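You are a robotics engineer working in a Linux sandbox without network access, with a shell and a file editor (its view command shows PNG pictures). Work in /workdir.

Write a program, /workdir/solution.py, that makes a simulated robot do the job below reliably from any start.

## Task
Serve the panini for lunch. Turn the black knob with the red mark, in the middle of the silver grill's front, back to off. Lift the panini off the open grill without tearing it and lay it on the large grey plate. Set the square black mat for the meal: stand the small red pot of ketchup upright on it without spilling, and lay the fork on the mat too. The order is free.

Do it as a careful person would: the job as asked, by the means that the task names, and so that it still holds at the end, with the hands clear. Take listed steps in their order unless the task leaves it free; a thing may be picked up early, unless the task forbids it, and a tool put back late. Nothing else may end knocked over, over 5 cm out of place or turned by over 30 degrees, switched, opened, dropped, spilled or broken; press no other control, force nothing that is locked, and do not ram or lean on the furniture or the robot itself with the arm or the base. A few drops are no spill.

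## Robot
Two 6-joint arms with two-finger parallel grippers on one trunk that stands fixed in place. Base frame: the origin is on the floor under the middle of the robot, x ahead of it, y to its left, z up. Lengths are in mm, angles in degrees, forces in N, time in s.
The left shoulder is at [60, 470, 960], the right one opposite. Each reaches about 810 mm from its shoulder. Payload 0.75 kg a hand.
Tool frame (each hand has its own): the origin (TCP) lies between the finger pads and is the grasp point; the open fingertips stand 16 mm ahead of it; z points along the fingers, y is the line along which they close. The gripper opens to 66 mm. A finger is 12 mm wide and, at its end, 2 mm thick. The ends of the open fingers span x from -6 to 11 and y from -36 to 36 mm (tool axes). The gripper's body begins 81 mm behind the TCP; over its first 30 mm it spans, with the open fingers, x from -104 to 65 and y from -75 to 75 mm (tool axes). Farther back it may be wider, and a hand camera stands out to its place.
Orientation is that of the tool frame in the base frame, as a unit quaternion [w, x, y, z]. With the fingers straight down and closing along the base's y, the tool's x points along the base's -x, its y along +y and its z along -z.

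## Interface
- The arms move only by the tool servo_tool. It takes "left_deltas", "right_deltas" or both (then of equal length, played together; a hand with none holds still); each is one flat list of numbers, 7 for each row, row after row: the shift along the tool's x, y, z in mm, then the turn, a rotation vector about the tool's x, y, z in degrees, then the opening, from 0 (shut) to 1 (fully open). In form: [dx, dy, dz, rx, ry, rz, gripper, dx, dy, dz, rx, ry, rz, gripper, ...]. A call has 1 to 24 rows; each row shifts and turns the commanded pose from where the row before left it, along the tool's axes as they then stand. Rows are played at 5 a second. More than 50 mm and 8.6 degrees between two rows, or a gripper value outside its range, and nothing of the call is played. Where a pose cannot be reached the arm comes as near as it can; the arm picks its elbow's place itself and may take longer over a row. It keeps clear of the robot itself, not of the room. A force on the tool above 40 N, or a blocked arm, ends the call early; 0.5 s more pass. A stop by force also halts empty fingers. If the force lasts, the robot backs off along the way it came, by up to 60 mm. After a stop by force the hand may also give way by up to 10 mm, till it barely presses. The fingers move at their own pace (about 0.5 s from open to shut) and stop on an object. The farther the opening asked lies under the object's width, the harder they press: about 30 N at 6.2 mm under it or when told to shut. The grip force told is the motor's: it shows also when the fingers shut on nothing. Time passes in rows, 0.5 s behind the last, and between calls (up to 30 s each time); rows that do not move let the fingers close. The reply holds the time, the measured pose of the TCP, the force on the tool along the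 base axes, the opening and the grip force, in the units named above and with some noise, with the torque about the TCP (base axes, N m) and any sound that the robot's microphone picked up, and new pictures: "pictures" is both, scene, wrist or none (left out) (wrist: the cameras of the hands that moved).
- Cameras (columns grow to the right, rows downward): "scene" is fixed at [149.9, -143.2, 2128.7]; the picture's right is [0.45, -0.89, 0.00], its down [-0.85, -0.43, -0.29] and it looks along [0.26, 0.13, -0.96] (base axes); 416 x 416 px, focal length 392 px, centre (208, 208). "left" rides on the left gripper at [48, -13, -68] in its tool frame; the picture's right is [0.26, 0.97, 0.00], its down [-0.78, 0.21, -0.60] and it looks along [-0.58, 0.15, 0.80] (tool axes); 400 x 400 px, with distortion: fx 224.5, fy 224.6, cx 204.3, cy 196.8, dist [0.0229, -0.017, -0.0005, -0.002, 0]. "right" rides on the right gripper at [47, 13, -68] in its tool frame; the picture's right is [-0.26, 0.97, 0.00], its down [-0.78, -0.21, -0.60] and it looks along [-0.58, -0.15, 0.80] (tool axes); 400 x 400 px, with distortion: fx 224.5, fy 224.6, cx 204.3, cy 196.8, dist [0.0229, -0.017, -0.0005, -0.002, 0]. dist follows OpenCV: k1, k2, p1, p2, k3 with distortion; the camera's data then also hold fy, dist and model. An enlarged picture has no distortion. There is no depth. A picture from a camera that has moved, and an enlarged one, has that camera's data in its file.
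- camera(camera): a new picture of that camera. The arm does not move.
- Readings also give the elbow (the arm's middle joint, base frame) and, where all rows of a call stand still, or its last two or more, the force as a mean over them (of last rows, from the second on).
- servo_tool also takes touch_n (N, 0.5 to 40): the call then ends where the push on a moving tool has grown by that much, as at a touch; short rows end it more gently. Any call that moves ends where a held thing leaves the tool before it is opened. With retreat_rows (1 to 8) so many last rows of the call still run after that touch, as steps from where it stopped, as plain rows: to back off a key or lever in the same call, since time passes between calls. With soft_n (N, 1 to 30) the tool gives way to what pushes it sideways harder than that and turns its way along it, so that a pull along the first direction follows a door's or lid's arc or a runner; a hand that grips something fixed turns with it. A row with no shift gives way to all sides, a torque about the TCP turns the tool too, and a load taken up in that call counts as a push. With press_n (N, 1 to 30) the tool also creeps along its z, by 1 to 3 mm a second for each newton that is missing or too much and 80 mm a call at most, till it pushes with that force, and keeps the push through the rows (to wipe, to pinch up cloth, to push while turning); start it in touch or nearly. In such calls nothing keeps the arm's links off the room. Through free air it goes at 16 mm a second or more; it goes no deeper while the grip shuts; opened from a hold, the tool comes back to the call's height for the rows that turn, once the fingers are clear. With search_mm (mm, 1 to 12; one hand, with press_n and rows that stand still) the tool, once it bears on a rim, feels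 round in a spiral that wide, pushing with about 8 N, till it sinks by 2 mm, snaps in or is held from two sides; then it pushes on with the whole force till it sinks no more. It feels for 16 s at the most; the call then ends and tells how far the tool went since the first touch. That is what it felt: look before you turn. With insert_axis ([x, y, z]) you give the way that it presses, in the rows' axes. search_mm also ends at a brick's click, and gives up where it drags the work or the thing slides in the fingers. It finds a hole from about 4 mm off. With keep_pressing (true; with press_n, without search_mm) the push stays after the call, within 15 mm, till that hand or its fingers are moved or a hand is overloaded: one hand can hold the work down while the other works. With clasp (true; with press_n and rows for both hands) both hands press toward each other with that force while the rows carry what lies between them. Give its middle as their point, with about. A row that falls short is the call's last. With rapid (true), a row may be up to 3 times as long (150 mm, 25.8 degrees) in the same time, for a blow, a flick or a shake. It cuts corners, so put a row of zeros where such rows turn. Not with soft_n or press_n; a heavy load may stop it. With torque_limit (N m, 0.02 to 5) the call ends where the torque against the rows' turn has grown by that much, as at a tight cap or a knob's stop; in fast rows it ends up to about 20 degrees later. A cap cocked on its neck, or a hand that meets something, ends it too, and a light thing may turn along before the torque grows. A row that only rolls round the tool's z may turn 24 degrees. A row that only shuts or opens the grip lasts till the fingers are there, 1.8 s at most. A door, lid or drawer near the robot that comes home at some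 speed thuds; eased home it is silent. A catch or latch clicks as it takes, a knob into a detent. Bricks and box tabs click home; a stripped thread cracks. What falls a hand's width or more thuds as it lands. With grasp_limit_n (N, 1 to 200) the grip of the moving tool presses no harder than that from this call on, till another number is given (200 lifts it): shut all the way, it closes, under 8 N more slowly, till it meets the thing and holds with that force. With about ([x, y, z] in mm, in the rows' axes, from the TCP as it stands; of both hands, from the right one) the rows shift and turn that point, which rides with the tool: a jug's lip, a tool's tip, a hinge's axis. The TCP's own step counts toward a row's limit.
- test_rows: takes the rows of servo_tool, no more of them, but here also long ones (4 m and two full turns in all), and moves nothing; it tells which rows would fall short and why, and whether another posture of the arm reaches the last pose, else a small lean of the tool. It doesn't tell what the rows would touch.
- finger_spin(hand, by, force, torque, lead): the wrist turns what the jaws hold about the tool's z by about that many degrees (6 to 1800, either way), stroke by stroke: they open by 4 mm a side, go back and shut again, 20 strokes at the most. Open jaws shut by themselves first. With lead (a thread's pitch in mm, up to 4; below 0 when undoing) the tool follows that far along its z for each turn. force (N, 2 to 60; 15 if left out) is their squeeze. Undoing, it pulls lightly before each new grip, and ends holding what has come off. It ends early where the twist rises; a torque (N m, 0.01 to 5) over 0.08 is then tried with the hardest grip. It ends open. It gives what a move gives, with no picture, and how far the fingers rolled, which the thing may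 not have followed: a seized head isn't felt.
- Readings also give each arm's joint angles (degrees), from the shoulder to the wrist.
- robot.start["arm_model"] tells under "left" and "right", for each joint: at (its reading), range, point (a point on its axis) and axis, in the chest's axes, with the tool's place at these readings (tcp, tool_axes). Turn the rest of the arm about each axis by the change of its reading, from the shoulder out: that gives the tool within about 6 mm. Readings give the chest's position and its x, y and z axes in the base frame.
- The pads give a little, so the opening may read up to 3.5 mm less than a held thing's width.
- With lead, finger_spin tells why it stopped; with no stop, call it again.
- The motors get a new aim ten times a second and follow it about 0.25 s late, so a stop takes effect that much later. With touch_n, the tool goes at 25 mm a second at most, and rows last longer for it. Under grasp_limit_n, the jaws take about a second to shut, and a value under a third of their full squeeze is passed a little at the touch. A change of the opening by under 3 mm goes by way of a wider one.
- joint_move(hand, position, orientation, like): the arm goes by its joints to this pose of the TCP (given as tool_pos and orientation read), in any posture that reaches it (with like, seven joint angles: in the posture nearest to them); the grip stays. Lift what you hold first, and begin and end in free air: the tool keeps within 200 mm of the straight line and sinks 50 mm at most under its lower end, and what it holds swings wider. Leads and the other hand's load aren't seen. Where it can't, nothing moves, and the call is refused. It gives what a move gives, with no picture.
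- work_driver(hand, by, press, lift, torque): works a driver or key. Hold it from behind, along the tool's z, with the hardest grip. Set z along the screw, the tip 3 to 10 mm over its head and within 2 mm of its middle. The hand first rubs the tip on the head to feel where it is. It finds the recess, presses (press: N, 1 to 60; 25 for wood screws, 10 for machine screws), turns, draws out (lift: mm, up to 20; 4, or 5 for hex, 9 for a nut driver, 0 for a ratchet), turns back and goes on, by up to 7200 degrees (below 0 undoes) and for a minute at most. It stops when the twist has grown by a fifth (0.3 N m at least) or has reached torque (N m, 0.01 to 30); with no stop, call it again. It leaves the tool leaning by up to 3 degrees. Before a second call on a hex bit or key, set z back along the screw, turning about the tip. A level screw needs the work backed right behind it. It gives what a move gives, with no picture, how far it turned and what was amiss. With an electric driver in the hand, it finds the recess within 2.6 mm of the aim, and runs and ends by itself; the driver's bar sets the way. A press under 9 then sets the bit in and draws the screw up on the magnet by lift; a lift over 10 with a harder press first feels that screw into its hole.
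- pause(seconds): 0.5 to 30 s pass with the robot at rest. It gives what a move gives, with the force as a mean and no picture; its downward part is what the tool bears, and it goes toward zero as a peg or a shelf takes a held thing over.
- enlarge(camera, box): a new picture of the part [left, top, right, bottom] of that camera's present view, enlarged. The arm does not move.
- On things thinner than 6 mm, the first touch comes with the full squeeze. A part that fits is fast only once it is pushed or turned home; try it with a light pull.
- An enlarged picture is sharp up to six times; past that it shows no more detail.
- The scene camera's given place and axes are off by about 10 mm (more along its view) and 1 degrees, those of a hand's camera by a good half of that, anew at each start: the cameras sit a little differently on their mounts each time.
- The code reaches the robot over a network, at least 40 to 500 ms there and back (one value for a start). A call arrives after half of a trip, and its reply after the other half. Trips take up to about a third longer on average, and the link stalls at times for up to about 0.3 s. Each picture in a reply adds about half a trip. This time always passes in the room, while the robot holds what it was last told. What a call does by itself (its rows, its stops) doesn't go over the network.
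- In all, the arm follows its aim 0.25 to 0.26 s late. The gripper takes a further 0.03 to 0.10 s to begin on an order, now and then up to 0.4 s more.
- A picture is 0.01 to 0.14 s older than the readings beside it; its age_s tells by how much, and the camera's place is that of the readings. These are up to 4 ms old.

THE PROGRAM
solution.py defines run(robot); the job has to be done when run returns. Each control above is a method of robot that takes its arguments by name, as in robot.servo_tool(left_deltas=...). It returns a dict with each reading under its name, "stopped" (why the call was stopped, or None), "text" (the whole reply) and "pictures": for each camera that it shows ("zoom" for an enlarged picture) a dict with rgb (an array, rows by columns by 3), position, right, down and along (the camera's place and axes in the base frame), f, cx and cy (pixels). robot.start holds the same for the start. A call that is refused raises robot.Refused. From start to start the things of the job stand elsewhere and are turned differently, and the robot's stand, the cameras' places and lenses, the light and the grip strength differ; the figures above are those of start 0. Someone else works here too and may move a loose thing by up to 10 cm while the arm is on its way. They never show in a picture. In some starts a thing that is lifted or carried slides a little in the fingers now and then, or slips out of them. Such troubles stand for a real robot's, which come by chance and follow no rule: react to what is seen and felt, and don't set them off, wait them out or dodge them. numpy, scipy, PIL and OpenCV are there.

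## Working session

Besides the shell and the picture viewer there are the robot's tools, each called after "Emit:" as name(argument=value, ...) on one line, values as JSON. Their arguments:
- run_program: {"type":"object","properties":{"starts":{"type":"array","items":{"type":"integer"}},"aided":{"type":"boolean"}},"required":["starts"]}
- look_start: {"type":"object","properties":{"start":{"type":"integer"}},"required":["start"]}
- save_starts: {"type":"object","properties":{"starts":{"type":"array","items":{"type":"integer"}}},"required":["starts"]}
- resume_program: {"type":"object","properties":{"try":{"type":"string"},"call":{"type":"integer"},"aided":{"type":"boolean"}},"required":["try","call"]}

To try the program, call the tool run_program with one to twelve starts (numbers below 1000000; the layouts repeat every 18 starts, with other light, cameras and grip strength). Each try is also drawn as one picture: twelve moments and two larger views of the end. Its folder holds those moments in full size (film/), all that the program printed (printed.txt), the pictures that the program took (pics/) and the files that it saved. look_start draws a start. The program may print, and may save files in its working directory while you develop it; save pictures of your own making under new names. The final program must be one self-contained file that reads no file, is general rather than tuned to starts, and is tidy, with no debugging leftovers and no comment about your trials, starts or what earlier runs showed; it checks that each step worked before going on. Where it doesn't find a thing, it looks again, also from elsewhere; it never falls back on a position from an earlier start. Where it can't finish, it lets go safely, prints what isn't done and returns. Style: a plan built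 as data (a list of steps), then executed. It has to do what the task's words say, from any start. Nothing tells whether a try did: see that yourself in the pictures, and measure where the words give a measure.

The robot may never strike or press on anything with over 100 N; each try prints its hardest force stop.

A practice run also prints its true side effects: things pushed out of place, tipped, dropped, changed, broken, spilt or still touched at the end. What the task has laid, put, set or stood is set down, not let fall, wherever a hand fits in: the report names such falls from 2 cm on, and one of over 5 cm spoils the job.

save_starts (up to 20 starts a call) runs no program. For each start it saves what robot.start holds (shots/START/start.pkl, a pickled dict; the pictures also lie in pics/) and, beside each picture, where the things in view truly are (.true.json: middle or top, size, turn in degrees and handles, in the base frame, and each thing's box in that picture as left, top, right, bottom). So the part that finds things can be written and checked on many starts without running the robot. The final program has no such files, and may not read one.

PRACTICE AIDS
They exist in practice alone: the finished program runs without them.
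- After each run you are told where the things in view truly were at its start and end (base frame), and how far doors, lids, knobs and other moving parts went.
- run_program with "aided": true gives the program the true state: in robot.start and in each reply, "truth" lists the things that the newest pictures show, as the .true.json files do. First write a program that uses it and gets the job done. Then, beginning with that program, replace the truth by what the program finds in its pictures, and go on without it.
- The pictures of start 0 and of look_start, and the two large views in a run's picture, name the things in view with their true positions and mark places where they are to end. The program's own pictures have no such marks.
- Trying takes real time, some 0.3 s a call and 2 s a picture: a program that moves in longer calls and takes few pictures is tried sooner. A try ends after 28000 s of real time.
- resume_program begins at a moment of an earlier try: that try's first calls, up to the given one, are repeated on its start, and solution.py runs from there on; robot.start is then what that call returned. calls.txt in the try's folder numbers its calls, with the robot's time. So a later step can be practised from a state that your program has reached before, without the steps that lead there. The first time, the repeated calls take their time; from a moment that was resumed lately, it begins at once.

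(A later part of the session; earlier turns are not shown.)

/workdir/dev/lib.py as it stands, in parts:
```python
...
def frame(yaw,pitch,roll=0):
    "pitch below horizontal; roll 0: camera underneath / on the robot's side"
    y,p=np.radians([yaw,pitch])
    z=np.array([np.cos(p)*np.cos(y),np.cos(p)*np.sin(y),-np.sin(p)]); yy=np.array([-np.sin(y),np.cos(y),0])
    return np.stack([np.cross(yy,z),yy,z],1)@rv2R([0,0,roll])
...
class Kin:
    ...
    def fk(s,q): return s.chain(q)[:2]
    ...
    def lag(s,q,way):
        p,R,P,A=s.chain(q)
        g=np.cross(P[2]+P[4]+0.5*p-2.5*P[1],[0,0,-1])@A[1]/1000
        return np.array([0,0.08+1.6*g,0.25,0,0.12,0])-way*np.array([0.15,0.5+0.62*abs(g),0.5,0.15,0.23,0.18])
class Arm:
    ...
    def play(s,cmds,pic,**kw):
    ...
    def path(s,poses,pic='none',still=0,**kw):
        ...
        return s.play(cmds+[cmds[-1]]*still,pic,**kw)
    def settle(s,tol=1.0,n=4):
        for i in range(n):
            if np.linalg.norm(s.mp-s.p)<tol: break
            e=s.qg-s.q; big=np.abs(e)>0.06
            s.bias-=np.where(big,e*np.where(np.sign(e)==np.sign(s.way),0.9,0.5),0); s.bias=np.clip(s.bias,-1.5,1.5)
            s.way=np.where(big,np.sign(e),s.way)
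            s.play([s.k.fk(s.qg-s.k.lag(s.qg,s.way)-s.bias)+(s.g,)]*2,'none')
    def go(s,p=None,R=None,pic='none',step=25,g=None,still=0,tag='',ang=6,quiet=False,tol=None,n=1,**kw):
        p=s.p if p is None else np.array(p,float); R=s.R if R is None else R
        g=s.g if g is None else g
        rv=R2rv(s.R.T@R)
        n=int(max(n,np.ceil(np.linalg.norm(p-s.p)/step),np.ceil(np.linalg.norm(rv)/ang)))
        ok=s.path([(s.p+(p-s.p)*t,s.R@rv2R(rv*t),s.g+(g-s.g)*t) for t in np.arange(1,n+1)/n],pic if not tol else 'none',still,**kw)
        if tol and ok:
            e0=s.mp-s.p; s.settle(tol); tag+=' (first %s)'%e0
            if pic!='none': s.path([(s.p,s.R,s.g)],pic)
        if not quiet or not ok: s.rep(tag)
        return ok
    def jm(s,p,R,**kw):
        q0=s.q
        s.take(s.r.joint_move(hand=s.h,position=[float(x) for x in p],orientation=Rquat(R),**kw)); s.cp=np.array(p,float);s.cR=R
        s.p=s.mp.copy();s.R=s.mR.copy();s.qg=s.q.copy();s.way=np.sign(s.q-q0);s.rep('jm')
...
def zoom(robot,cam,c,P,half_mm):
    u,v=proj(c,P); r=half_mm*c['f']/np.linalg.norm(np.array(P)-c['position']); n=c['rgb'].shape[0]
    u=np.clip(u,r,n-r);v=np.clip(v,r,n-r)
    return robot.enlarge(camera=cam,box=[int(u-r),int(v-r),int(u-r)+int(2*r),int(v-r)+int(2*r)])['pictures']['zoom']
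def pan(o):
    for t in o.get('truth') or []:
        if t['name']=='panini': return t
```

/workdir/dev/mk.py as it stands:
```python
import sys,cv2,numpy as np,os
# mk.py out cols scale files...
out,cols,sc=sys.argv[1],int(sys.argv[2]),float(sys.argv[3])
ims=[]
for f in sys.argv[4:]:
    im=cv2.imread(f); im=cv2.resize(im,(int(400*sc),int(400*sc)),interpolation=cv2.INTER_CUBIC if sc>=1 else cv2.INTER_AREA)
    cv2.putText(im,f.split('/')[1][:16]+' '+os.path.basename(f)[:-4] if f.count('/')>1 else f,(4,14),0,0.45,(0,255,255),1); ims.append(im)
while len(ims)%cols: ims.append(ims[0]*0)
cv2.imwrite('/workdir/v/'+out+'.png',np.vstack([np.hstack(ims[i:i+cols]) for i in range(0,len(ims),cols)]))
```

Emit:
run_program(starts=[3], aided=true)

```text
start 3: the program ran to its end; ended at 54 s after 44 calls; force stops 0; side effects: panini is still touched; picture: runs/007_start3/film.png
truly, at the start (base frame, mm): function dial middle [622.0, -298.0, 957.0], turned to 80.5 degrees (shut 0.0, open 80.0); panini middle [718.0, -368.0, 1024.0]; dinner plate middle [394.0, -169.0, 922.0], turned 84.0 degrees; ramekin middle [320.0, 214.0, 933.0], turned -1.0 degrees; table mat top [586.0, 177.0, 916.0], turned 4.0 degrees; fork middle [500.0, 475.0, 921.0], turned 37.0 degrees; plastic board middle [500.0, 700.0, 915.0], turned 0.0 degrees
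truly, at the end (base frame, mm): function dial middle [622.0, -298.0, 957.0], turned to 80.5 degrees (shut 0.0, open 80.0); panini middle [736.0, -375.0, 1024.0]; dinner plate middle [394.0, -169.0, 922.0], turned 84.0 degrees; ramekin middle [320.0, 214.0, 933.0], turned -1.0 degrees; table mat top [586.0, 177.0, 916.0], turned 4.0 degrees; fork middle [500.0, 475.0, 921.0], turned 37.0 degrees; heat dial middle [622.0, -370.0, 956.0], turned to 216.0 degrees (shut 0.0, open 216.0); panini grill middle [760.0, -300.0, 974.0], turned -90.0 degrees; table mat middle [586.0, 177.0, 913.0], turned 4.0 degrees; upper grill plate middle [928.0, -300.0, 1140.0], turned to 3.7 degrees (shut 0.0, open 21.0); middle cabinet drawer middle [492.0, 35.0, 778.0], slid to 0.0 (shut 0.0, open 475.0); grill lid middle [951.0, -300.0, 1204.0], turned to 90.0 degrees (shut 0.0, open 90.0); mug middle [870.0, 85.0, 957.0], turned -150.0 degrees; kettle switch middle [968.0, -137.0, 948.0], turned to 0.0 degrees (shut 0.0, open 14.0); top right drawer unit drawer middle [492.0, -540.0, 778.0], slid to 0.0 (shut 0.0, open 475.0); tumbler middle [1000.0, 90.0, 956.0], turned -90.0 degrees
truly, parts that move: function dial turns from 0 (shut) to 80 (open) degrees: 80.5 at the start, 80.5 to 80.5 on the way, 80.5 at the end; heat dial turns from 0 (shut) to 216 (open) degrees: 216 at the start, 216 to 216 on the way, 216 at the end; top right drawer unit drawer slides from 0 (shut) to 475 (open) mm: 0 at the start, 0 to 0 on the way, 0 at the end; left cabinet drawer slides from 0 (shut) to 475 (open) mm: 0 at the start, 0 to 0 on the way, 0 at the end; microwave power dial turns from 0 (shut) to 180 (open) degrees: 180 at the start, 180 to 180 on the way, 180 at the end; middle cabinet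 drawer slides from 0 (shut) to 475 (open) mm: 0 at the start, 0 to 0 on the way, 0 at the end; drip drawer slides from 0 (shut) to 95 (open) mm: 0 at the start, 0 to 0 on the way, 0 at the end; upper grill plate turns from 0 (shut) to 21 (open) degrees: 3.7 at the start, 3.7 to 3.7 on the way, 3.7 at the end
jm t 1.9 [ 355. -430. 1142.] e [0. 0. 0.] [0. 0. 0.] F [14.  2.  9.] w 66.1 0.0   PAN [718.0, -368.0, 1024.0] 1044.0
jm t 3.1 [ 348.  431. 1151.] e [0. 0. 0.] [0. 0. 0.] F [0. 1. 7.] w 66.1 0.0  
 (first [-1.   1.5  4.4]) t 12.0 [ 560.   60. 1100.] e [-0.2 -0.3 -3.7] [0.1 0.1 0.2] F [ 4. -1.  5.] w 66.1 0.2  
 (first [1.7 0.6 4.2]) t 18.3 [ 600.  -20. 1030.] e [-0.4  1.  -1.9] [ 0.  -0.1  0.1] F [10. -5.  5.] w 66.1 0.0  
 (first [-3.  -0.7 -2. ]) t 26.6 [ 520. -400. 1120.] e [-0.2 -0.6  0.5] [-0.  -0.  -0.1] F [ 3.  0. -8.] w 66.1 0.0   PAN [718.0, -368.0, 1024.0] 1044.0
[ -1.8  -0.  -37.5] [[-0.   0.5  0.9]
 [ 1.   0.   0. ]
 [-0.   0.9 -0.5]]
 (first [ 3.1 -0.5  2. ]) t 33.9 [ 625. -350. 1078.] e [0.6 1.4 5.8] [ 0.3 -0.9  0.2] F [-6. -2.  2.] w 66.1 0.0   PAN [718.0, -368.0, 1024.0] 1044.0
 (first [-0.2  1.3  2. ]) t 37.3 [ 625. -350. 1053.] e [-0.1  0.3 -0.8] [ 0.1  0.  -0.1] F [ 0. -2.  5.] w 66.1 0.1   PAN [718.0, -368.0, 1024.0] 1044.0
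 (first [-0.2  0.4  1.1]) t 45.0 [ 640. -350. 1041.] e [-0.   0.   0.8] [-0.  -0.2 -0.3] F [ 6.  1. -6.] w 66.1 0.1   PAN [718.0, -368.0, 1024.0] 1044.0
 t 47.0 [ 652. -350. 1041.] e [-0.8 -0.3  2.7] [-0.  -0.2 -0.3] F [-15.  -5.  -2.] w 66.1 0.1   PAN [718.0, -368.0, 1024.0] 1044.0
{'name': 'panini', 'centre': [718.0, -368.0, 1024.0], 'corners': [[773.0, -400.0, 1037.0], [702.0, -302.0, 1010.0], [659.0, -338.0, 1011.0], [730.0, -434.0, 1037.0]], 'top_z': 1044.0}
 t 49.0 [ 664. -350. 1041.] e [-0.  1.  3.] [-0.  -0.2 -0.3] F [-16.  -5.  -1.] w 66.1 0.1   PAN [718.0, -368.0, 1024.0] 1044.0
{'name': 'panini', 'centre': [718.0, -368.0, 1024.0], 'corners': [[773.0, -400.0, 1037.0], [702.0, -302.0, 1010.0], [660.0, -338.0, 1011.0], [730.0, -434.0, 1037.0]], 'top_z': 1044.0}
 t 51.0 [ 676. -350. 1041.] e [-0.7  1.6  2.7] [-0.  -0.2 -0.3] F [-16.  -5.  -2.] w 66.1 0.0   PAN [727.0, -370.0, 1024.0] 1044.0
{'name': 'panini', 'centre': [727.0, -370.0, 1024.0], 'corners': [[779.0, -407.0, 1037.0], [715.0, -304.0, 1010.0], [669.0, -349.0, 1011.0], [741.0, -439.0, 1031.0]], 'top_z': 1044.0}
 t 53.0 [ 688. -350. 1041.] e [-1.3  1.   2.2] [-0.  -0.2 -0.3] F [-17.  -4.  -2.] w 66.1 0.1   PAN [736.0, -375.0, 1024.0] 1044.0
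{'name': 'panini', 'centre': [736.0, -375.0, 1024.0], 'corners': [[786.0, -414.0, 1037.0], [728.0, -308.0, 1010.0], [680.0, -350.0, 1011.0], [746.0, -444.0, 1031.0]], 'top_z': 1044.0}
```

```bash
cd /workdir; P=runs/007_start3/pics; ls $P | grep png | tr '\n' ' '; Z=($P/*zoom.png); W=($P/*right.png); python3 dev/mk.py a 3 1.4 ${Z[0]} ${Z[3]} ${Z[5]} ${Z[7]} ${W[3]} ${W[7]}
```

```text
000_left.png 000_right.png 000_scene.png 015_left.png 016_zoom.png 029_right.png 030_zoom.png 034_right.png 035_zoom.png 042_right.png 043_zoom.png 044_right.png 046_zoom.png 047_right.png 048_zoom.png 049_right.png 050_zoom.png 051_right.png 053_zoom.png 
```

View /workdir/v/a.png

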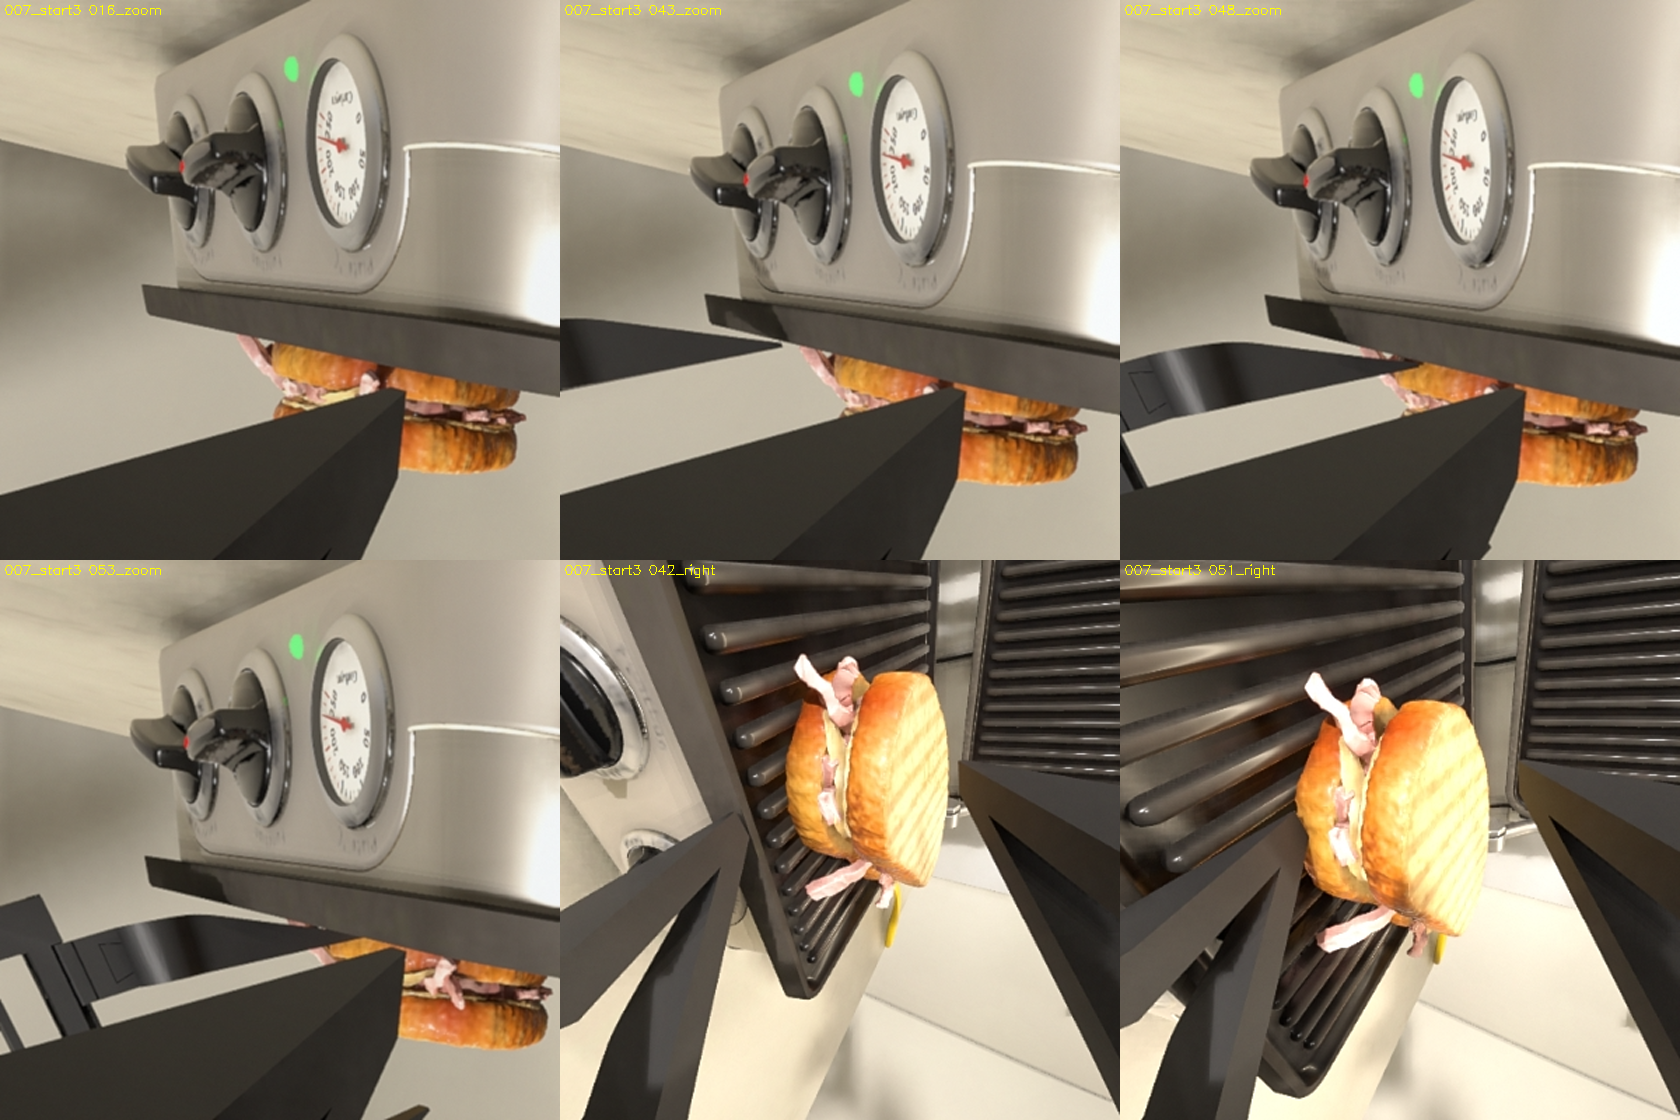

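```bash
cd /workdir; python3 - <<'E'
import re
s=open('dev/lib.py').read()
a=s.index('    def settle');b=s.index('    def go(')
s=s[:a]+'''    def hold(s,pic='none',n=1):
        s.way*=0
        s.play([s.k.fk(s.qg-s.k.lag(s.qg,s.way)-s.bias)+(s.g,)]*n,pic)
    def settle(s,tol=1.0,n=5):
        for i in range(n):
            e=s.qg-s.q
            if s.dbg: print('   settle',s.mp-s.p,np.array2string(e,precision=2),s.way,np.array2string(s.bias,precision=2))
            if np.linalg.norm(s.mp-s.p)<tol: break
            big=np.abs(e)>0.06
            s.bias-=np.where(big&(np.sign(e)==np.sign(s.way)),e*0.8,0); s.bias=np.clip(s.bias,-1.5,1.5)
            s.way=np.where(big,np.sign(e),0)
            s.play([s.k.fk(s.qg-s.k.lag(s.qg,s.way)-s.bias)+(s.g,)],'none')
    dbg=False
'''+s[b:]
s=s.replace("if pic!='none': s.path([(s.p,s.R,s.g)],pic)","s.hold(pic)")
open('dev/lib.py','w').write(s)
E
cat > solution.py <<'E'
import sys; sys.path.insert(0,'/workdir/dev')
from lib import *
def run(robot):
    P=np.array(pan(robot.start)['centre'])
    a=Arm(robot,'right'); l=Arm(robot,'left'); a.dbg=True
    a.jm([350,-430,1150],frame(0,85)); l.jm([350,430,1150],frame(0,85))
    l.go([540,40,1100],frame(-50,45))
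    l.go([570,-60,1070],frame(-62,25),tol=1)
    c=robot.camera(camera='left')['pictures']['left']
    def side(): 
        zoom(robot,'left',c,P+[-30,-10,0],100)
    a.go([520,-450,1120],frame(20,45,90),tol=1)
    R=frame(35,30,90); d=np.array([np.cos(np.radians(35)),np.sin(np.radians(35)),0])
    lip=R@np.array([0,-34,16.])
    tip=P-d*58; tip[2]=1020
    a.go(tip-lip+[0,0,25],R,tol=1)
    a.go(tip-lip,R,tol=1,pic='wrist'); side()
    a.dbg=False
    for i in range(9):
        a.go(a.p+[0,0,-3],tag='down'); print((a.mp+a.mR@[0,-34,16]))
    side()
    for i in range(5):
        a.go(a.p+d*10,step=3,pic='wrist'); side()
E
```

```text
(no output)
```

Emit:
run_program(starts=[3], aided=true)

```text
start 3: the program ran to its end; ended at 55 s after 49 calls; force stops 0; side effects: grill is still touched; panini is still touched; picture: runs/008_start3/film.png
truly, at the start (base frame, mm): function dial middle [622.0, -298.0, 957.0], turned to 80.5 degrees (shut 0.0, open 80.0); panini middle [718.0, -368.0, 1024.0]; dinner plate middle [394.0, -169.0, 922.0], turned 84.0 degrees; ramekin middle [320.0, 214.0, 933.0], turned -1.0 degrees; table mat top [586.0, 177.0, 916.0], turned 4.0 degrees; fork middle [500.0, 475.0, 921.0], turned 37.0 degrees; plastic board middle [500.0, 700.0, 915.0], turned 0.0 degrees
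truly, at the end (base frame, mm): function dial middle [622.0, -298.0, 957.0], turned to 80.5 degrees (shut 0.0, open 80.0); panini middle [733.0, -361.0, 1024.0]; dinner plate middle [394.0, -169.0, 922.0], turned 84.0 degrees; ramekin middle [320.0, 214.0, 933.0], turned -1.0 degrees; table mat top [586.0, 177.0, 916.0], turned 4.0 degrees; fork middle [500.0, 475.0, 921.0], turned 37.0 degrees; heat dial middle [622.0, -370.0, 956.0], turned to 216.0 degrees (shut 0.0, open 216.0); panini grill middle [760.0, -300.0, 974.0], turned -90.0 degrees; upper grill plate middle [928.0, -300.0, 1140.0], turned to 2.8 degrees (shut 0.0, open 21.0); table mat middle [586.0, 177.0, 913.0], turned 4.0 degrees; grill lid middle [951.0, -300.0, 1204.0], turned to 90.0 degrees (shut 0.0, open 90.0); middle cabinet drawer middle [492.0, 35.0, 778.0], slid to 0.0 (shut 0.0, open 475.0); kettle switch middle [968.0, -137.0, 948.0], turned to 0.0 degrees (shut 0.0, open 14.0); mug middle [870.0, 85.0, 957.0], turned -150.0 degrees; top right drawer unit drawer middle [492.0, -540.0, 778.0], slid to 0.0 (shut 0.0, open 475.0); kettle base cord middle [1116.0, -298.0, 927.0]
truly, parts that move: function dial turns from 0 (shut) to 80 (open) degrees: 80.5 at the start, 80.5 to 80.5 on the way, 80.5 at the end; heat dial turns from 0 (shut) to 216 (open) degrees: 216 at the start, 216 to 216 on the way, 216 at the end; top right drawer unit drawer slides from 0 (shut) to 475 (open) mm: 0 at the start, 0 to 0 on the way, 0 at the end; left cabinet drawer slides from 0 (shut) to 475 (open) mm: 0 at the start, 0 to 0 on the way, 0 at the end; microwave power dial turns from 0 (shut) to 180 (open) degrees: 180 at the start, 180 to 180 on the way, 180 at the end; middle cabinet drawer slides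 from 0 (shut) to 475 (open) mm: 0 at the start, 0 to 0 on the way, 0 at the end; drip drawer slides from 0 (shut) to 95 (open) mm: 0 at the start, 0 to 0 on the way, 0 at the end; upper grill plate turns from 0 (shut) to 21 (open) degrees: 3.7 at the start, 2.8 to 3.7 on the way, 2.8 at the end
 [ 0.05 -0.48  0.41 -0.26 -0.07  0.21]
   settle [0.5 0.9 0.8] [-0.06 -0.06  0.13 -0.23  0.03  0.58] [-1.  0.  1.  1.  0. -1.] [ 0.15 -0.48  0.41 -0.46 -0.07  0.45]
   settle [-0.3  0.4 -1.2] [-0.06 -0.   -0.18  0.01  0.12 -0.08] [-1. -1.  1. -1.  0.  1.] [ 0.2  -0.48  0.31 -0.46 -0.07  0.45]
 (first [-0.7  1.6  0.7]) t 35.4 [ 673. -399. 1057.] e [ 0.9 -0.6  1.9] [-0.  -0.4  0.1] F [-5.  1. -1.] w 66.1 0.1   PAN [718.0, -368.0, 1024.0] 1044.0
down t 36.8 [ 673. -399. 1054.] e [ 1.4 -0.9 -0.6] [ 0.3 -0.3 -0.1] F [ 3. -0.  5.] w 66.1 0.1   PAN [718.0, -368.0, 1024.0] 1044.0
[ 672.1 -402.  1016.3]
down t 37.8 [ 673. -399. 1051.] e [ 2.  -1.  -1.1] [ 0.4 -0.1 -0.1] F [ 2. -0.  6.] w 66.1 0.1   PAN [718.0, -368.0, 1024.0] 1044.0
[ 672.6 -402.1 1012.8]
down t 38.7 [ 673. -399. 1048.] e [ 1.7 -1.1 -0.8] [ 0.4 -0.3 -0.2] F [4. 0. 7.] w 65.6 0.1   PAN [718.0, -368.0, 1024.0] 1044.0
[ 672.4 -402.1 1010.1]
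down t 39.6 [ 673. -399. 1045.] e [ 1.7 -1.2  2. ] [ 0.4 -0.4 -0.3] F [ 6. -0.  8.] w 65.7 0.1   PAN [718.0, -368.0, 1024.0] 1044.0
[ 672.5 -402.2 1009.9]
down t 40.7 [ 673. -399. 1042.] e [ 2.2 -1.3  4.9] [ 0.5 -0.5 -0.3] F [ 6. -1. 12.] w 64.9 0.0   PAN [718.0, -368.0, 1024.0] 1044.0
[ 673.1 -402.3 1009.8]
down t 41.6 [ 673. -399. 1039.] e [ 2.3 -1.5  8. ] [ 0.8 -0.8 -0.4] F [ 8. -2. 12.] w 64.9 0.1   PAN [718.0, -368.0, 1024.0] 1044.0
[ 673.3 -402.3 1009.9]
down t 42.6 [ 673. -399. 1036.] e [ 2.8 -1.6 10.9] [ 0.9 -1.1 -0.6] F [10. -2. 13.] w 64.6 0.0   PAN [718.0, -368.0, 1024.0] 1044.0
[ 674.  -402.3 1009.8]
down t 43.5 [ 673. -399. 1033.] e [ 3.1 -1.6 13.7] [ 1.  -1.4 -0.6] F [10. -2. 14.] w 64.5 0.2   PAN [718.0, -368.0, 1024.0] 1044.0
[ 674.5 -402.2 1009.6]
down t 44.4 [ 673. -399. 1030.] e [ 3.4 -1.6 16.7] [ 0.9 -1.7 -0.7] F [10. -2. 16.] w 64.5 0.0   PAN [718.0, -368.0, 1024.0] 1044.0
[ 675.  -402.3 1009.6]
 t 46.3 [ 681. -394. 1030.] e [ 3.4 -1.  16.3] [ 0.4 -1.6 -0.4] F [-14.   1.   4.] w 65.1 0.1   PAN [718.0, -368.0, 1024.0] 1044.0
 t 48.3 [ 689. -388. 1030.] e [ 3.1 -3.3 15.5] [ 0.2 -1.7 -0.3] F [-16.  -2.   6.] w 65.1 0.0   PAN [718.0, -368.0, 1024.0] 1044.0
 t 50.3 [ 698. -382. 1030.] e [ 2.4 -9.  15.4] [-0.2 -1.7 -0.7] F [-15.  -3.   5.] w 65.1 0.0   PAN [721.0, -367.0, 1024.0] 1044.0
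 t 52.4 [ 706. -377. 1030.] e [  2.6 -14.5  15.2] [-0.5 -2.2 -1. ] F [-16.  -6.   5.] w 65.3 0.1   PAN [727.0, -364.0, 1024.0] 1044.0
 t 54.4 [ 714. -371. 1030.] e [  3.6 -20.2  14.9] [-0.7 -2.4 -1.5] F [-18.  -5.   4.] w 65.3 0.0   PAN [733.0, -362.0, 1024.0] 1044.0
```

```bash
cd /workdir; head -42 runs/008_start3/printed.txt | cut -c1-150; P=runs/008_start3/pics; Z=($P/*zoom.png); W=($P/*right.png); python3 dev/mk.py a 3 1.3 ${Z[1]} ${Z[3]} ${Z[6]} ${W[2]} ${W[4]} ${W[6]}
```

```text
jm t 1.9 [ 355. -430. 1142.] e [0. 0. 0.] [0. 0. 0.] F [14.  2.  9.] w 66.1 0.0   PAN [718.0, -368.0, 1024.0] 1044.0
jm t 3.1 [ 348.  431. 1151.] e [0. 0. 0.] [0. 0. 0.] F [0. 1. 7.] w 66.1 0.0  
 t 7.5 [ 540.   40. 1100.] e [-0.8  0.9  4.5] [-0.2 -0.2  0.2] F [-19.  16. -12.] w 66.1 0.0  
 (first [-0.5  0.2  2. ]) t 15.0 [ 570.  -60. 1070.] e [-1.3  0.   8.9] [-0.5 -0.2  0. ] F [-17.  12.  -7.] w 66.1 0.1  
   settle [-0.8  0.9 -0.2] [-0.23  0.02  0.12  0.52 -0.33 -0.56] [ 1.  1.  1.  1. -1.  1.] [0. 0. 0. 0. 0. 0.]
   settle [ 0.6  0.8 -1.7] [-0.13 -0.01 -0.41 -0.14  0.62 -0.1 ] [-1.  0.  1.  1. -1. -1.] [ 0.    0.   -0.1  -0.42  0.27  0.  ]
   settle [ 0.6 -0.5 -0.5] [-0.07  0.01 -0.16  0.26  0.43 -0.22] [-1.  0. -1. -1.  1. -1.] [ 0.11  0.   -0.1  -0.42  0.27  0.08]
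 (first [-0.8  0.9 -0.2]) t 21.7 [ 520. -450. 1120.] e [0.9 0.8 0.5] [ 0.4 -0.3 -0.2] F [7. 0. 4.] w 66.1 0.1   PAN [718.0, -368.0, 1024.0] 1044.0
   settle [-0.5 -2.2  1.4] [ 0.19  0.29 -0.31 -0.16  0.24  0.03] [ 1.  1. -1.  1.  1. -1.] [ 0.11  0.   -0.1  -0.42  0.27  0.08]
   settle [-0.4  0.3  1.2] [ 0.    0.21 -0.33 -0.56  0.28  0.35] [ 1.  1. -1. -1.  1.  0.] [-0.05 -0.23  0.15 -0.42  0.07  0.08]
   settle [0.3 1.5 0.7] [-0.09 -0.15  0.33 -0.04 -0.25  0.31] [ 0.  1. -1. -1.  1.  1.] [-0.05 -0.4   0.41  0.03 -0.15  0.08]
   settle [ 0.3 -0.5 -1.2] [ 0.   -0.06 -0.09  0.08  0.18 -0.15] [-1. -1.  1.  0. -1.  1.] [-0.05 -0.4   0.41  0.03 -0.15 -0.17]
   settle [0.6 0.7 0.1] [-0.08 -0.12  0.16  0.01  0.05 -0.1 ] [ 0.  0. -1.  1.  1. -1.] [-0.05 -0.4   0.41  0.03 -0.15 -0.17]
 (first [-0.5 -2.2  1.4]) t 28.8 [ 673. -399. 1082.] e [-0.4  1.8  1.1] [ 0.  -0.2  0.3] F [13. -2.  5.] w 66.1 0.1   PAN [718.0, -368.0, 1024.0] 1044
   settle [-0.7  1.6  0.7] [-0.13  0.1  -0.03  0.06 -0.1  -0.09] [ 0.  1.  1.  1. -1. -1.] [-0.05 -0.4   0.41  0.03 -0.15 -0.17]
   settle [-0.5  0.8 -2.1] [-0.13 -0.03 -0.18  0.3   0.1  -0.38] [-1.  1.  0.  1. -1. -1.] [-0.05 -0.48  0.41 -0.02 -0.07 -0.1 ]
   settle [1.1 0.8 2.5] [-0.12 -0.05  0.45  0.25  0.04 -0.3 ] [-1.  0. -1.  1.  1. -1.] [ 0.05 -0.48  0.41 -0.26 -0.07  0.21]
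   settle [0.5 0.9 0.8] [-0.06 -0.06  0.13 -0.23  0.03  0.58] [-1.  0.  1.  1.  0. -1.] [ 0.15 -0.48  0.41 -0.46 -0.07  0.45]
   settle [-0.3  0.4 -1.2] [-0.06 -0.   -0.18  0.01  0.12 -0.08] [-1. -1.  1. -1.  0.  1.] [ 0.2  -0.48  0.31 -0.46 -0.07  0.45]
 (first [-0.7  1.6  0.7]) t 35.4 [ 673. -399. 1057.] e [ 0.9 -0.6  1.9] [-0.  -0.4  0.1] F [-5.  1. -1.] w 66.1 0.1   PAN [718.0, -368.0, 1024.0] 1044
down t 36.8 [ 673. -399. 1054.] e [ 1.4 -0.9 -0.6] [ 0.3 -0.3 -0.1] F [ 3. -0.  5.] w 66.1 0.1   PAN [718.0, -368.0, 1024.0] 1044.0
[ 672.1 -402.  1016.3]
down t 37.8 [ 673. -399. 1051.] e [ 2.  -1.  -1.1] [ 0.4 -0.1 -0.1] F [ 2. -0.  6.] w 66.1 0.1   PAN [718.0, -368.0, 1024.0] 1044.0
[ 672.6 -402.1 1012.8]
down t 38.7 [ 673. -399. 1048.] e [ 1.7 -1.1 -0.8] [ 0.4 -0.3 -0.2] F [4. 0. 7.] w 65.6 0.1   PAN [718.0, -368.0, 1024.0] 1044.0
[ 672.4 -402.1 1010.1]
down t 39.6 [ 673. -399. 1045.] e [ 1.7 -1.2  2. ] [ 0.4 -0.4 -0.3] F [ 6. -0.  8.] w 65.7 0.1   PAN [718.0, -368.0, 1024.0] 1044.0
[ 672.5 -402.2 1009.9]
down t 40.7 [ 673. -399. 1042.] e [ 2.2 -1.3  4.9] [ 0.5 -0.5 -0.3] F [ 6. -1. 12.] w 64.9 0.0   PAN [718.0, -368.0, 1024.0] 1044.0
[ 673.1 -402.3 1009.8]
down t 41.6 [ 673. -399. 1039.] e [ 2.3 -1.5  8. ] [ 0.8 -0.8 -0.4] F [ 8. -2. 12.] w 64.9 0.1   PAN [718.0, -368.0, 1024.0] 1044.0
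[ 673.3 -402.3 1009.9]
down t 42.6 [ 673. -399. 1036.] e [ 2.8 -1.6 10.9] [ 0.9 -1.1 -0.6] F [10. -2. 13.] w 64.6 0.0   PAN [718.0, -368.0, 1024.0] 1044.0
[ 674.  -402.3 1009.8]
down t 43.5 [ 673. -399. 1033.] e [ 3.1 -1.6 13.7] [ 1.  -1.4 -0.6] F [10. -2. 14.] w 64.5 0.2   PAN [718.0, -368.0, 1024.0] 1044.0
[ 674.5 -402.2 1009.6]
down t 44.4 [ 673. -399. 1030.] e [ 3.4 -1.6 16.7] [ 0.9 -1.7 -0.7] F [10. -2. 16.] w 64.5 0.0   PAN [718.0, -368.0, 1024.0] 1044.0
[ 675.  -402.3 1009.6]
 t 46.3 [ 681. -394. 1030.] e [ 3.4 -1.  16.3] [ 0.4 -1.6 -0.4] F [-14.   1.   4.] w 65.1 0.1   PAN [718.0, -368.0, 1024.0] 1044.0
 t 48.3 [ 689. -388. 1030.] e [ 3.1 -3.3 15.5] [ 0.2 -1.7 -0.3] F [-16.  -2.   6.] w 65.1 0.0   PAN [718.0, -368.0, 1024.0] 1044.0
 t 50.3 [ 698. -382. 1030.] e [ 2.4 -9.  15.4] [-0.2 -1.7 -0.7] F [-15.  -3.   5.] w 65.1 0.0   PAN [721.0, -367.0, 1024.0] 1044.0
 t 52.4 [ 706. -377. 1030.] e [  2.6 -14.5  15.2] [-0.5 -2.2 -1. ] F [-16.  -6.   5.] w 65.3 0.1   PAN [727.0, -364.0, 1024.0] 1044.0
```

View /workdir/v/a.png

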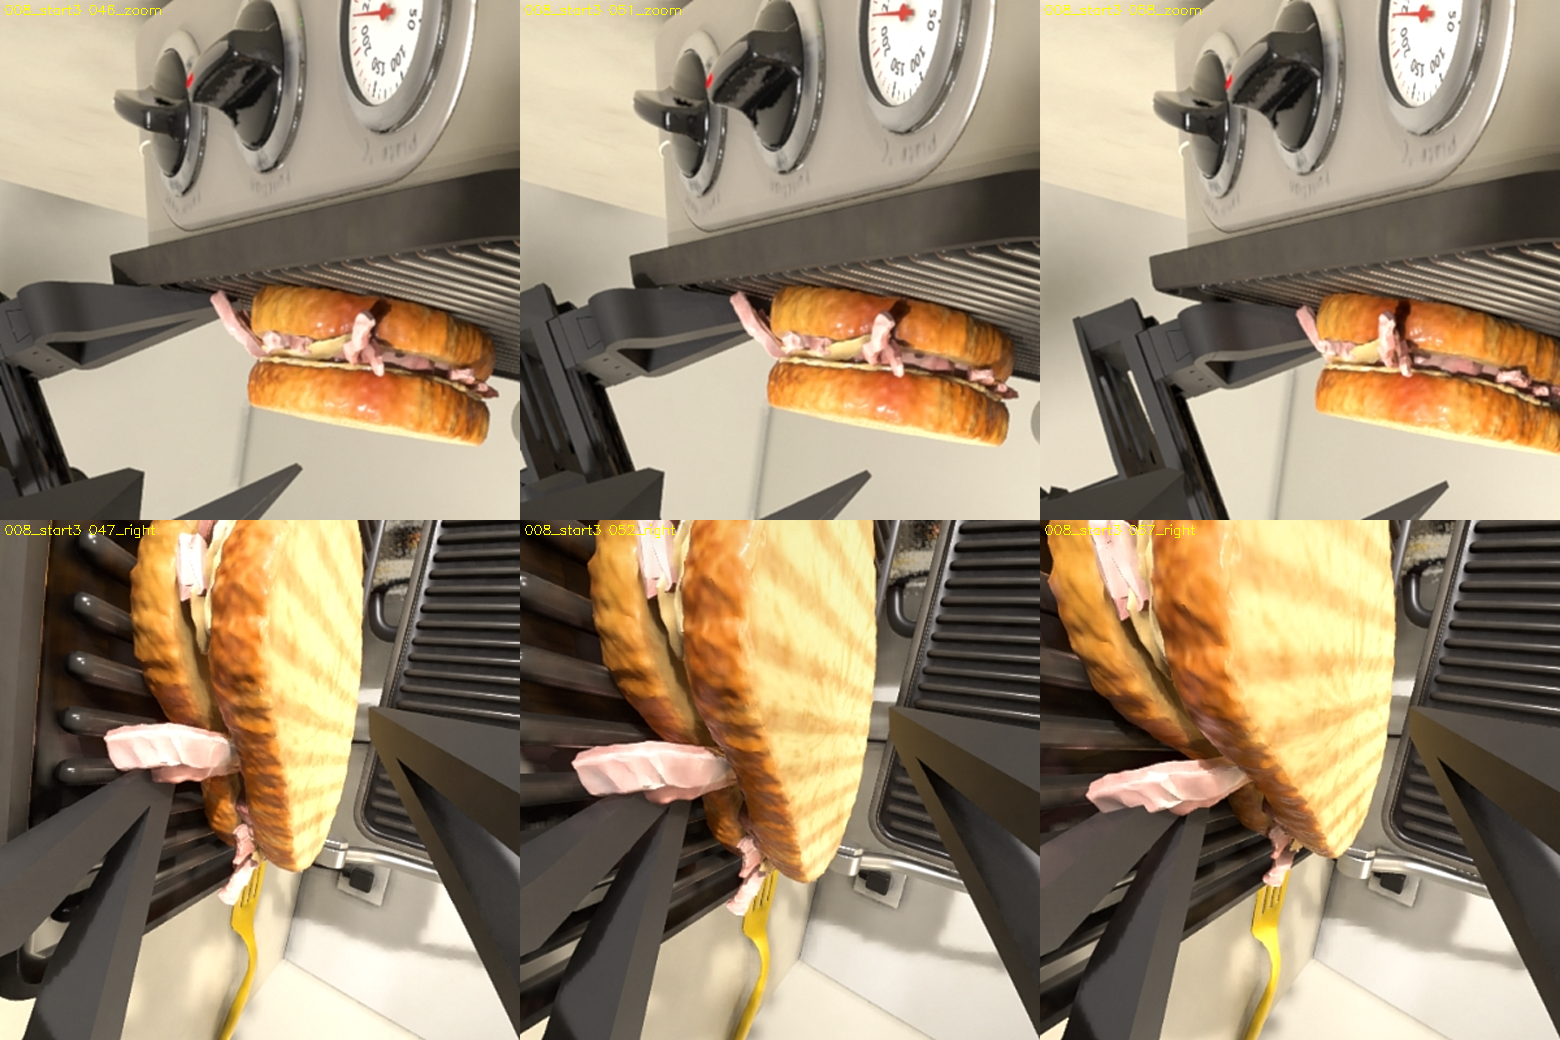

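```bash
cd /workdir; cat > solution.py <<'E'
import sys; sys.path.insert(0,'/workdir/dev')
from lib import *
def run(robot):
    P=np.array(pan(robot.start)['centre'])
    a=Arm(robot,'right'); l=Arm(robot,'left')
    a.jm([350,-430,1150],frame(0,85)); l.jm([350,430,1150],frame(0,85))
    l.go([540,40,1100],frame(-50,45))
    l.go([560,-50,1085],frame(-62,28)); l.hold()
    c=robot.camera(camera='left')['pictures']['left']
    def side(): 
        zoom(robot,'left',c,P+[-30,-10,20],120)
    a.go([520,-450,1120],frame(20,45,90))
    R=frame(35,30,90); d=np.array([np.cos(np.radians(35)),np.sin(np.radians(35)),0])
    lip=lambda w:R@np.array([0,-w/2-1,16.])
    tip=P-d*48; tip[2]=1020
    a.go(tip-lip(66)+[0,0,25],R)
    tip[2]=1008
    a.go(tip-lip(66),R,step=5)
    tip+=d*14
    a.go(tip-lip(66),R,step=4,pic='wrist'); side()
    for w in [58,50,44,38,32]:
        a.go(tip-lip(w),g=w/66,n=3,still=2,grasp_limit_n=12,tag='close',pic='wrist'); side()
    for i in range(4):
        a.go(a.p+[0,0,15],step=4,pic='wrist',tag='lift'); side(); print(pan(a.o))
E
```

```text
(no output)
```

Emit:
run_program(starts=[3], aided=true)

```text
start 3: the program ran to its end; ended at 41 s after 29 calls; force stops 0; side effects: none; picture: runs/009_start3/film.png
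truly, at the start (base frame, mm): function dial middle [622.0, -298.0, 957.0], turned to 80.5 degrees (shut 0.0, open 80.0); panini middle [718.0, -368.0, 1024.0]; dinner plate middle [394.0, -169.0, 922.0], turned 84.0 degrees; ramekin middle [320.0, 214.0, 933.0], turned -1.0 degrees; table mat top [586.0, 177.0, 916.0], turned 4.0 degrees; fork middle [500.0, 475.0, 921.0], turned 37.0 degrees; plastic board middle [500.0, 700.0, 915.0], turned 0.0 degrees
truly, at the end (base frame, mm): function dial middle [622.0, -298.0, 957.0], turned to 80.5 degrees (shut 0.0, open 80.0); panini middle [720.0, -365.0, 1024.0]; dinner plate middle [394.0, -169.0, 922.0], turned 84.0 degrees; ramekin middle [320.0, 214.0, 933.0], turned -1.0 degrees; table mat top [586.0, 177.0, 916.0], turned 4.0 degrees; fork middle [500.0, 475.0, 921.0], turned 37.0 degrees; heat dial middle [622.0, -370.0, 956.0], turned to 216.0 degrees (shut 0.0, open 216.0); panini grill middle [760.0, -300.0, 974.0], turned -90.0 degrees; upper grill plate middle [928.0, -300.0, 1140.0], turned to 2.8 degrees (shut 0.0, open 21.0); table mat middle [586.0, 177.0, 913.0], turned 4.0 degrees; grill lid middle [951.0, -300.0, 1204.0], turned to 90.0 degrees (shut 0.0, open 90.0); middle cabinet drawer middle [492.0, 35.0, 778.0], slid to 0.0 (shut 0.0, open 475.0); mug middle [870.0, 85.0, 957.0], turned -150.0 degrees; top right drawer unit drawer middle [492.0, -540.0, 778.0], slid to 0.0 (shut 0.0, open 475.0); kettle switch middle [968.0, -137.0, 948.0], turned to 0.0 degrees (shut 0.0, open 14.0); panini grill cord middle [1060.0, -507.0, 924.0]
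truly, parts that move: function dial turns from 0 (shut) to 80 (open) degrees: 80.5 at the start, 80.5 to 80.5 on the way, 80.5 at the end; heat dial turns from 0 (shut) to 216 (open) degrees: 216 at the start, 216 to 216 on the way, 216 at the end; top right drawer unit drawer slides from 0 (shut) to 475 (open) mm: 0 at the start, 0 to 0 on the way, 0 at the end; left cabinet drawer slides from 0 (shut) to 475 (open) mm: 0 at the start, 0 to 0 on the way, 0 at the end; microwave power dial turns from 0 (shut) to 180 (open) degrees: 180 at the start, 180 to 180 on the way, 180 at the end; middle cabinet drawer slides from 0 (shut) to 475 (open) mm: 0 at the start, 0 to 0 on the way, 0 at the end; drip drawer slides from 0 (shut) to 95 (open) mm: 0 at the start, 0 to 0 on the way, 0 at the end; upper grill plate turns from 0 (shut) to 21 (open) degrees: 3.7 at the start, 2.8 to 3.7 on the way, 2.8 at the end
0.6  4.1] [ 0.2 -0.4  0.2] F [-23.  19.  -8.] w 66.1 0.0  
 t 13.9 [ 520. -450. 1120.] e [-2.2  2.1 -2.2] [0.  0.2 0.2] F [-0.  0.  6.] w 66.1 0.0   PAN [718.0, -368.0, 1024.0] 1044.0
 t 16.1 [ 681. -394. 1082.] e [-0.1 -3.2  0.2] [-0.3  0.  -0.4] F [-17.   1.  -4.] w 66.1 0.0   PAN [718.0, -368.0, 1024.0] 1044.0
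 t 18.4 [ 681. -394. 1045.] e [-0.9 -0.3  1.3] [ 0.1  0.  -0.1] F [ 2. -2.  6.] w 65.8 0.1   PAN [718.0, -368.0, 1024.0] 1044.0
 t 19.9 [ 693. -386. 1045.] e [-0.2 -1.1  2.3] [-0.1 -0.2 -0.1] F [-18.   0.  -2.] w 66.2 0.0   PAN [719.0, -367.0, 1024.0] 1044.0
close t 22.7 [ 691. -387. 1042.] e [-0.5  0.4  3.6] [-0.1 -0.4  0. ] F [18.  0.  1.] w 57.7 0.3   PAN [720.0, -366.0, 1024.0] 1044.0
close t 24.8 [ 689. -388. 1039.] e [-1.2  0.6  1.7] [-0.2 -0.1  0. ] F [22. -1.  2.] w 49.6 0.1   PAN [720.0, -366.0, 1024.0] 1044.0
close t 27.0 [ 688. -389. 1036.] e [-1.1 -0.4  2.2] [-0.2 -0.2 -0.1] F [21. -1.  1.] w 43.7 0.2   PAN [720.0, -366.0, 1024.0] 1044.0
close t 29.2 [ 687. -390. 1033.] e [-1.7  0.5  4.6] [ 0.1 -0.6 -0.1] F [21. -1.  1.] w 38.3 1.1   PAN [719.0, -366.0, 1024.0] 1044.0
close t 31.9 [ 686. -391. 1031.] e [-0.9  0.6  6.4] [ 0.1 -0.6 -0.1] F [19. -0.  3.] w 30.7 2.9   PAN [718.0, -366.0, 1024.0] 1045.0
lift t 34.4 [ 686. -391. 1046.] e [ 0.3 -0.   1.8] [ 0.1 -0.1 -0.1] F [ 2.  0. -9.] w 31.7 0.1   PAN [720.0, -365.0, 1024.0] 1044.0
{'name': 'panini', 'centre': [720.0, -365.0, 1024.0], 'corners': [[773.0, -400.0, 1037.0], [706.0, -299.0, 1010.0], [662.0, -332.0, 1011.0], [729.0, -432.0, 1037.0]], 'top_z': 1044.0}
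lift t 36.4 [ 686. -391. 1061.] e [-0.8 -0.9 -0.3] [ 0.1 -0.1 -0.1] F [ 2.  1. -9.] w 31.7 0.0   PAN [720.0, -365.0, 1024.0] 1044.0
{'name': 'panini', 'centre': [720.0, -365.0, 1024.0], 'corners': [[773.0, -400.0, 1037.0], [706.0, -299.0, 1010.0], [662.0, -332.0, 1011.0], [729.0, -432.0, 1037.0]], 'top_z': 1044.0}
lift t 38.4 [ 686. -391. 1076.] e [-1.7 -1.8 -0.3] [ 0. -0. -0.] F [ 2.  2. -9.] w 31.7 0.1   PAN [720.0, -365.0, 1024.0] 1044.0
{'name': 'panini', 'centre': [720.0, -365.0, 1024.0], 'corners': [[773.0, -400.0, 1037.0], [706.0, -299.0, 1010.0], [662.0, -332.0, 1011.0], [729.0, -432.0, 1037.0]], 'top_z': 1044.0}
lift t 40.4 [ 686. -391. 1091.] e [ 0.1 -2.7  2.4] [ 0.1 -0.3 -0.2] F [ 0. -0. -7.] w 31.7 0.1   PAN [720.0, -365.0, 1024.0] 1044.0
{'name': 'panini', 'centre': [720.0, -365.0, 1024.0], 'corners': [[773.0, -400.0, 1037.0], [706.0, -299.0, 1010.0], [662.0, -332.0, 1011.0], [729.0, -432.0, 1037.0]], 'top_z': 1044.0}
```

```bash
cd /workdir; P=runs/009_start3/pics; Z=($P/*zoom.png); W=($P/*right.png); python3 dev/mk.py a 4 1.1 ${Z[0]} ${Z[3]} ${Z[5]} ${Z[6]} ${W[1]} ${W[4]} ${W[6]} ${W[7]}
```

```text
(no output)
```

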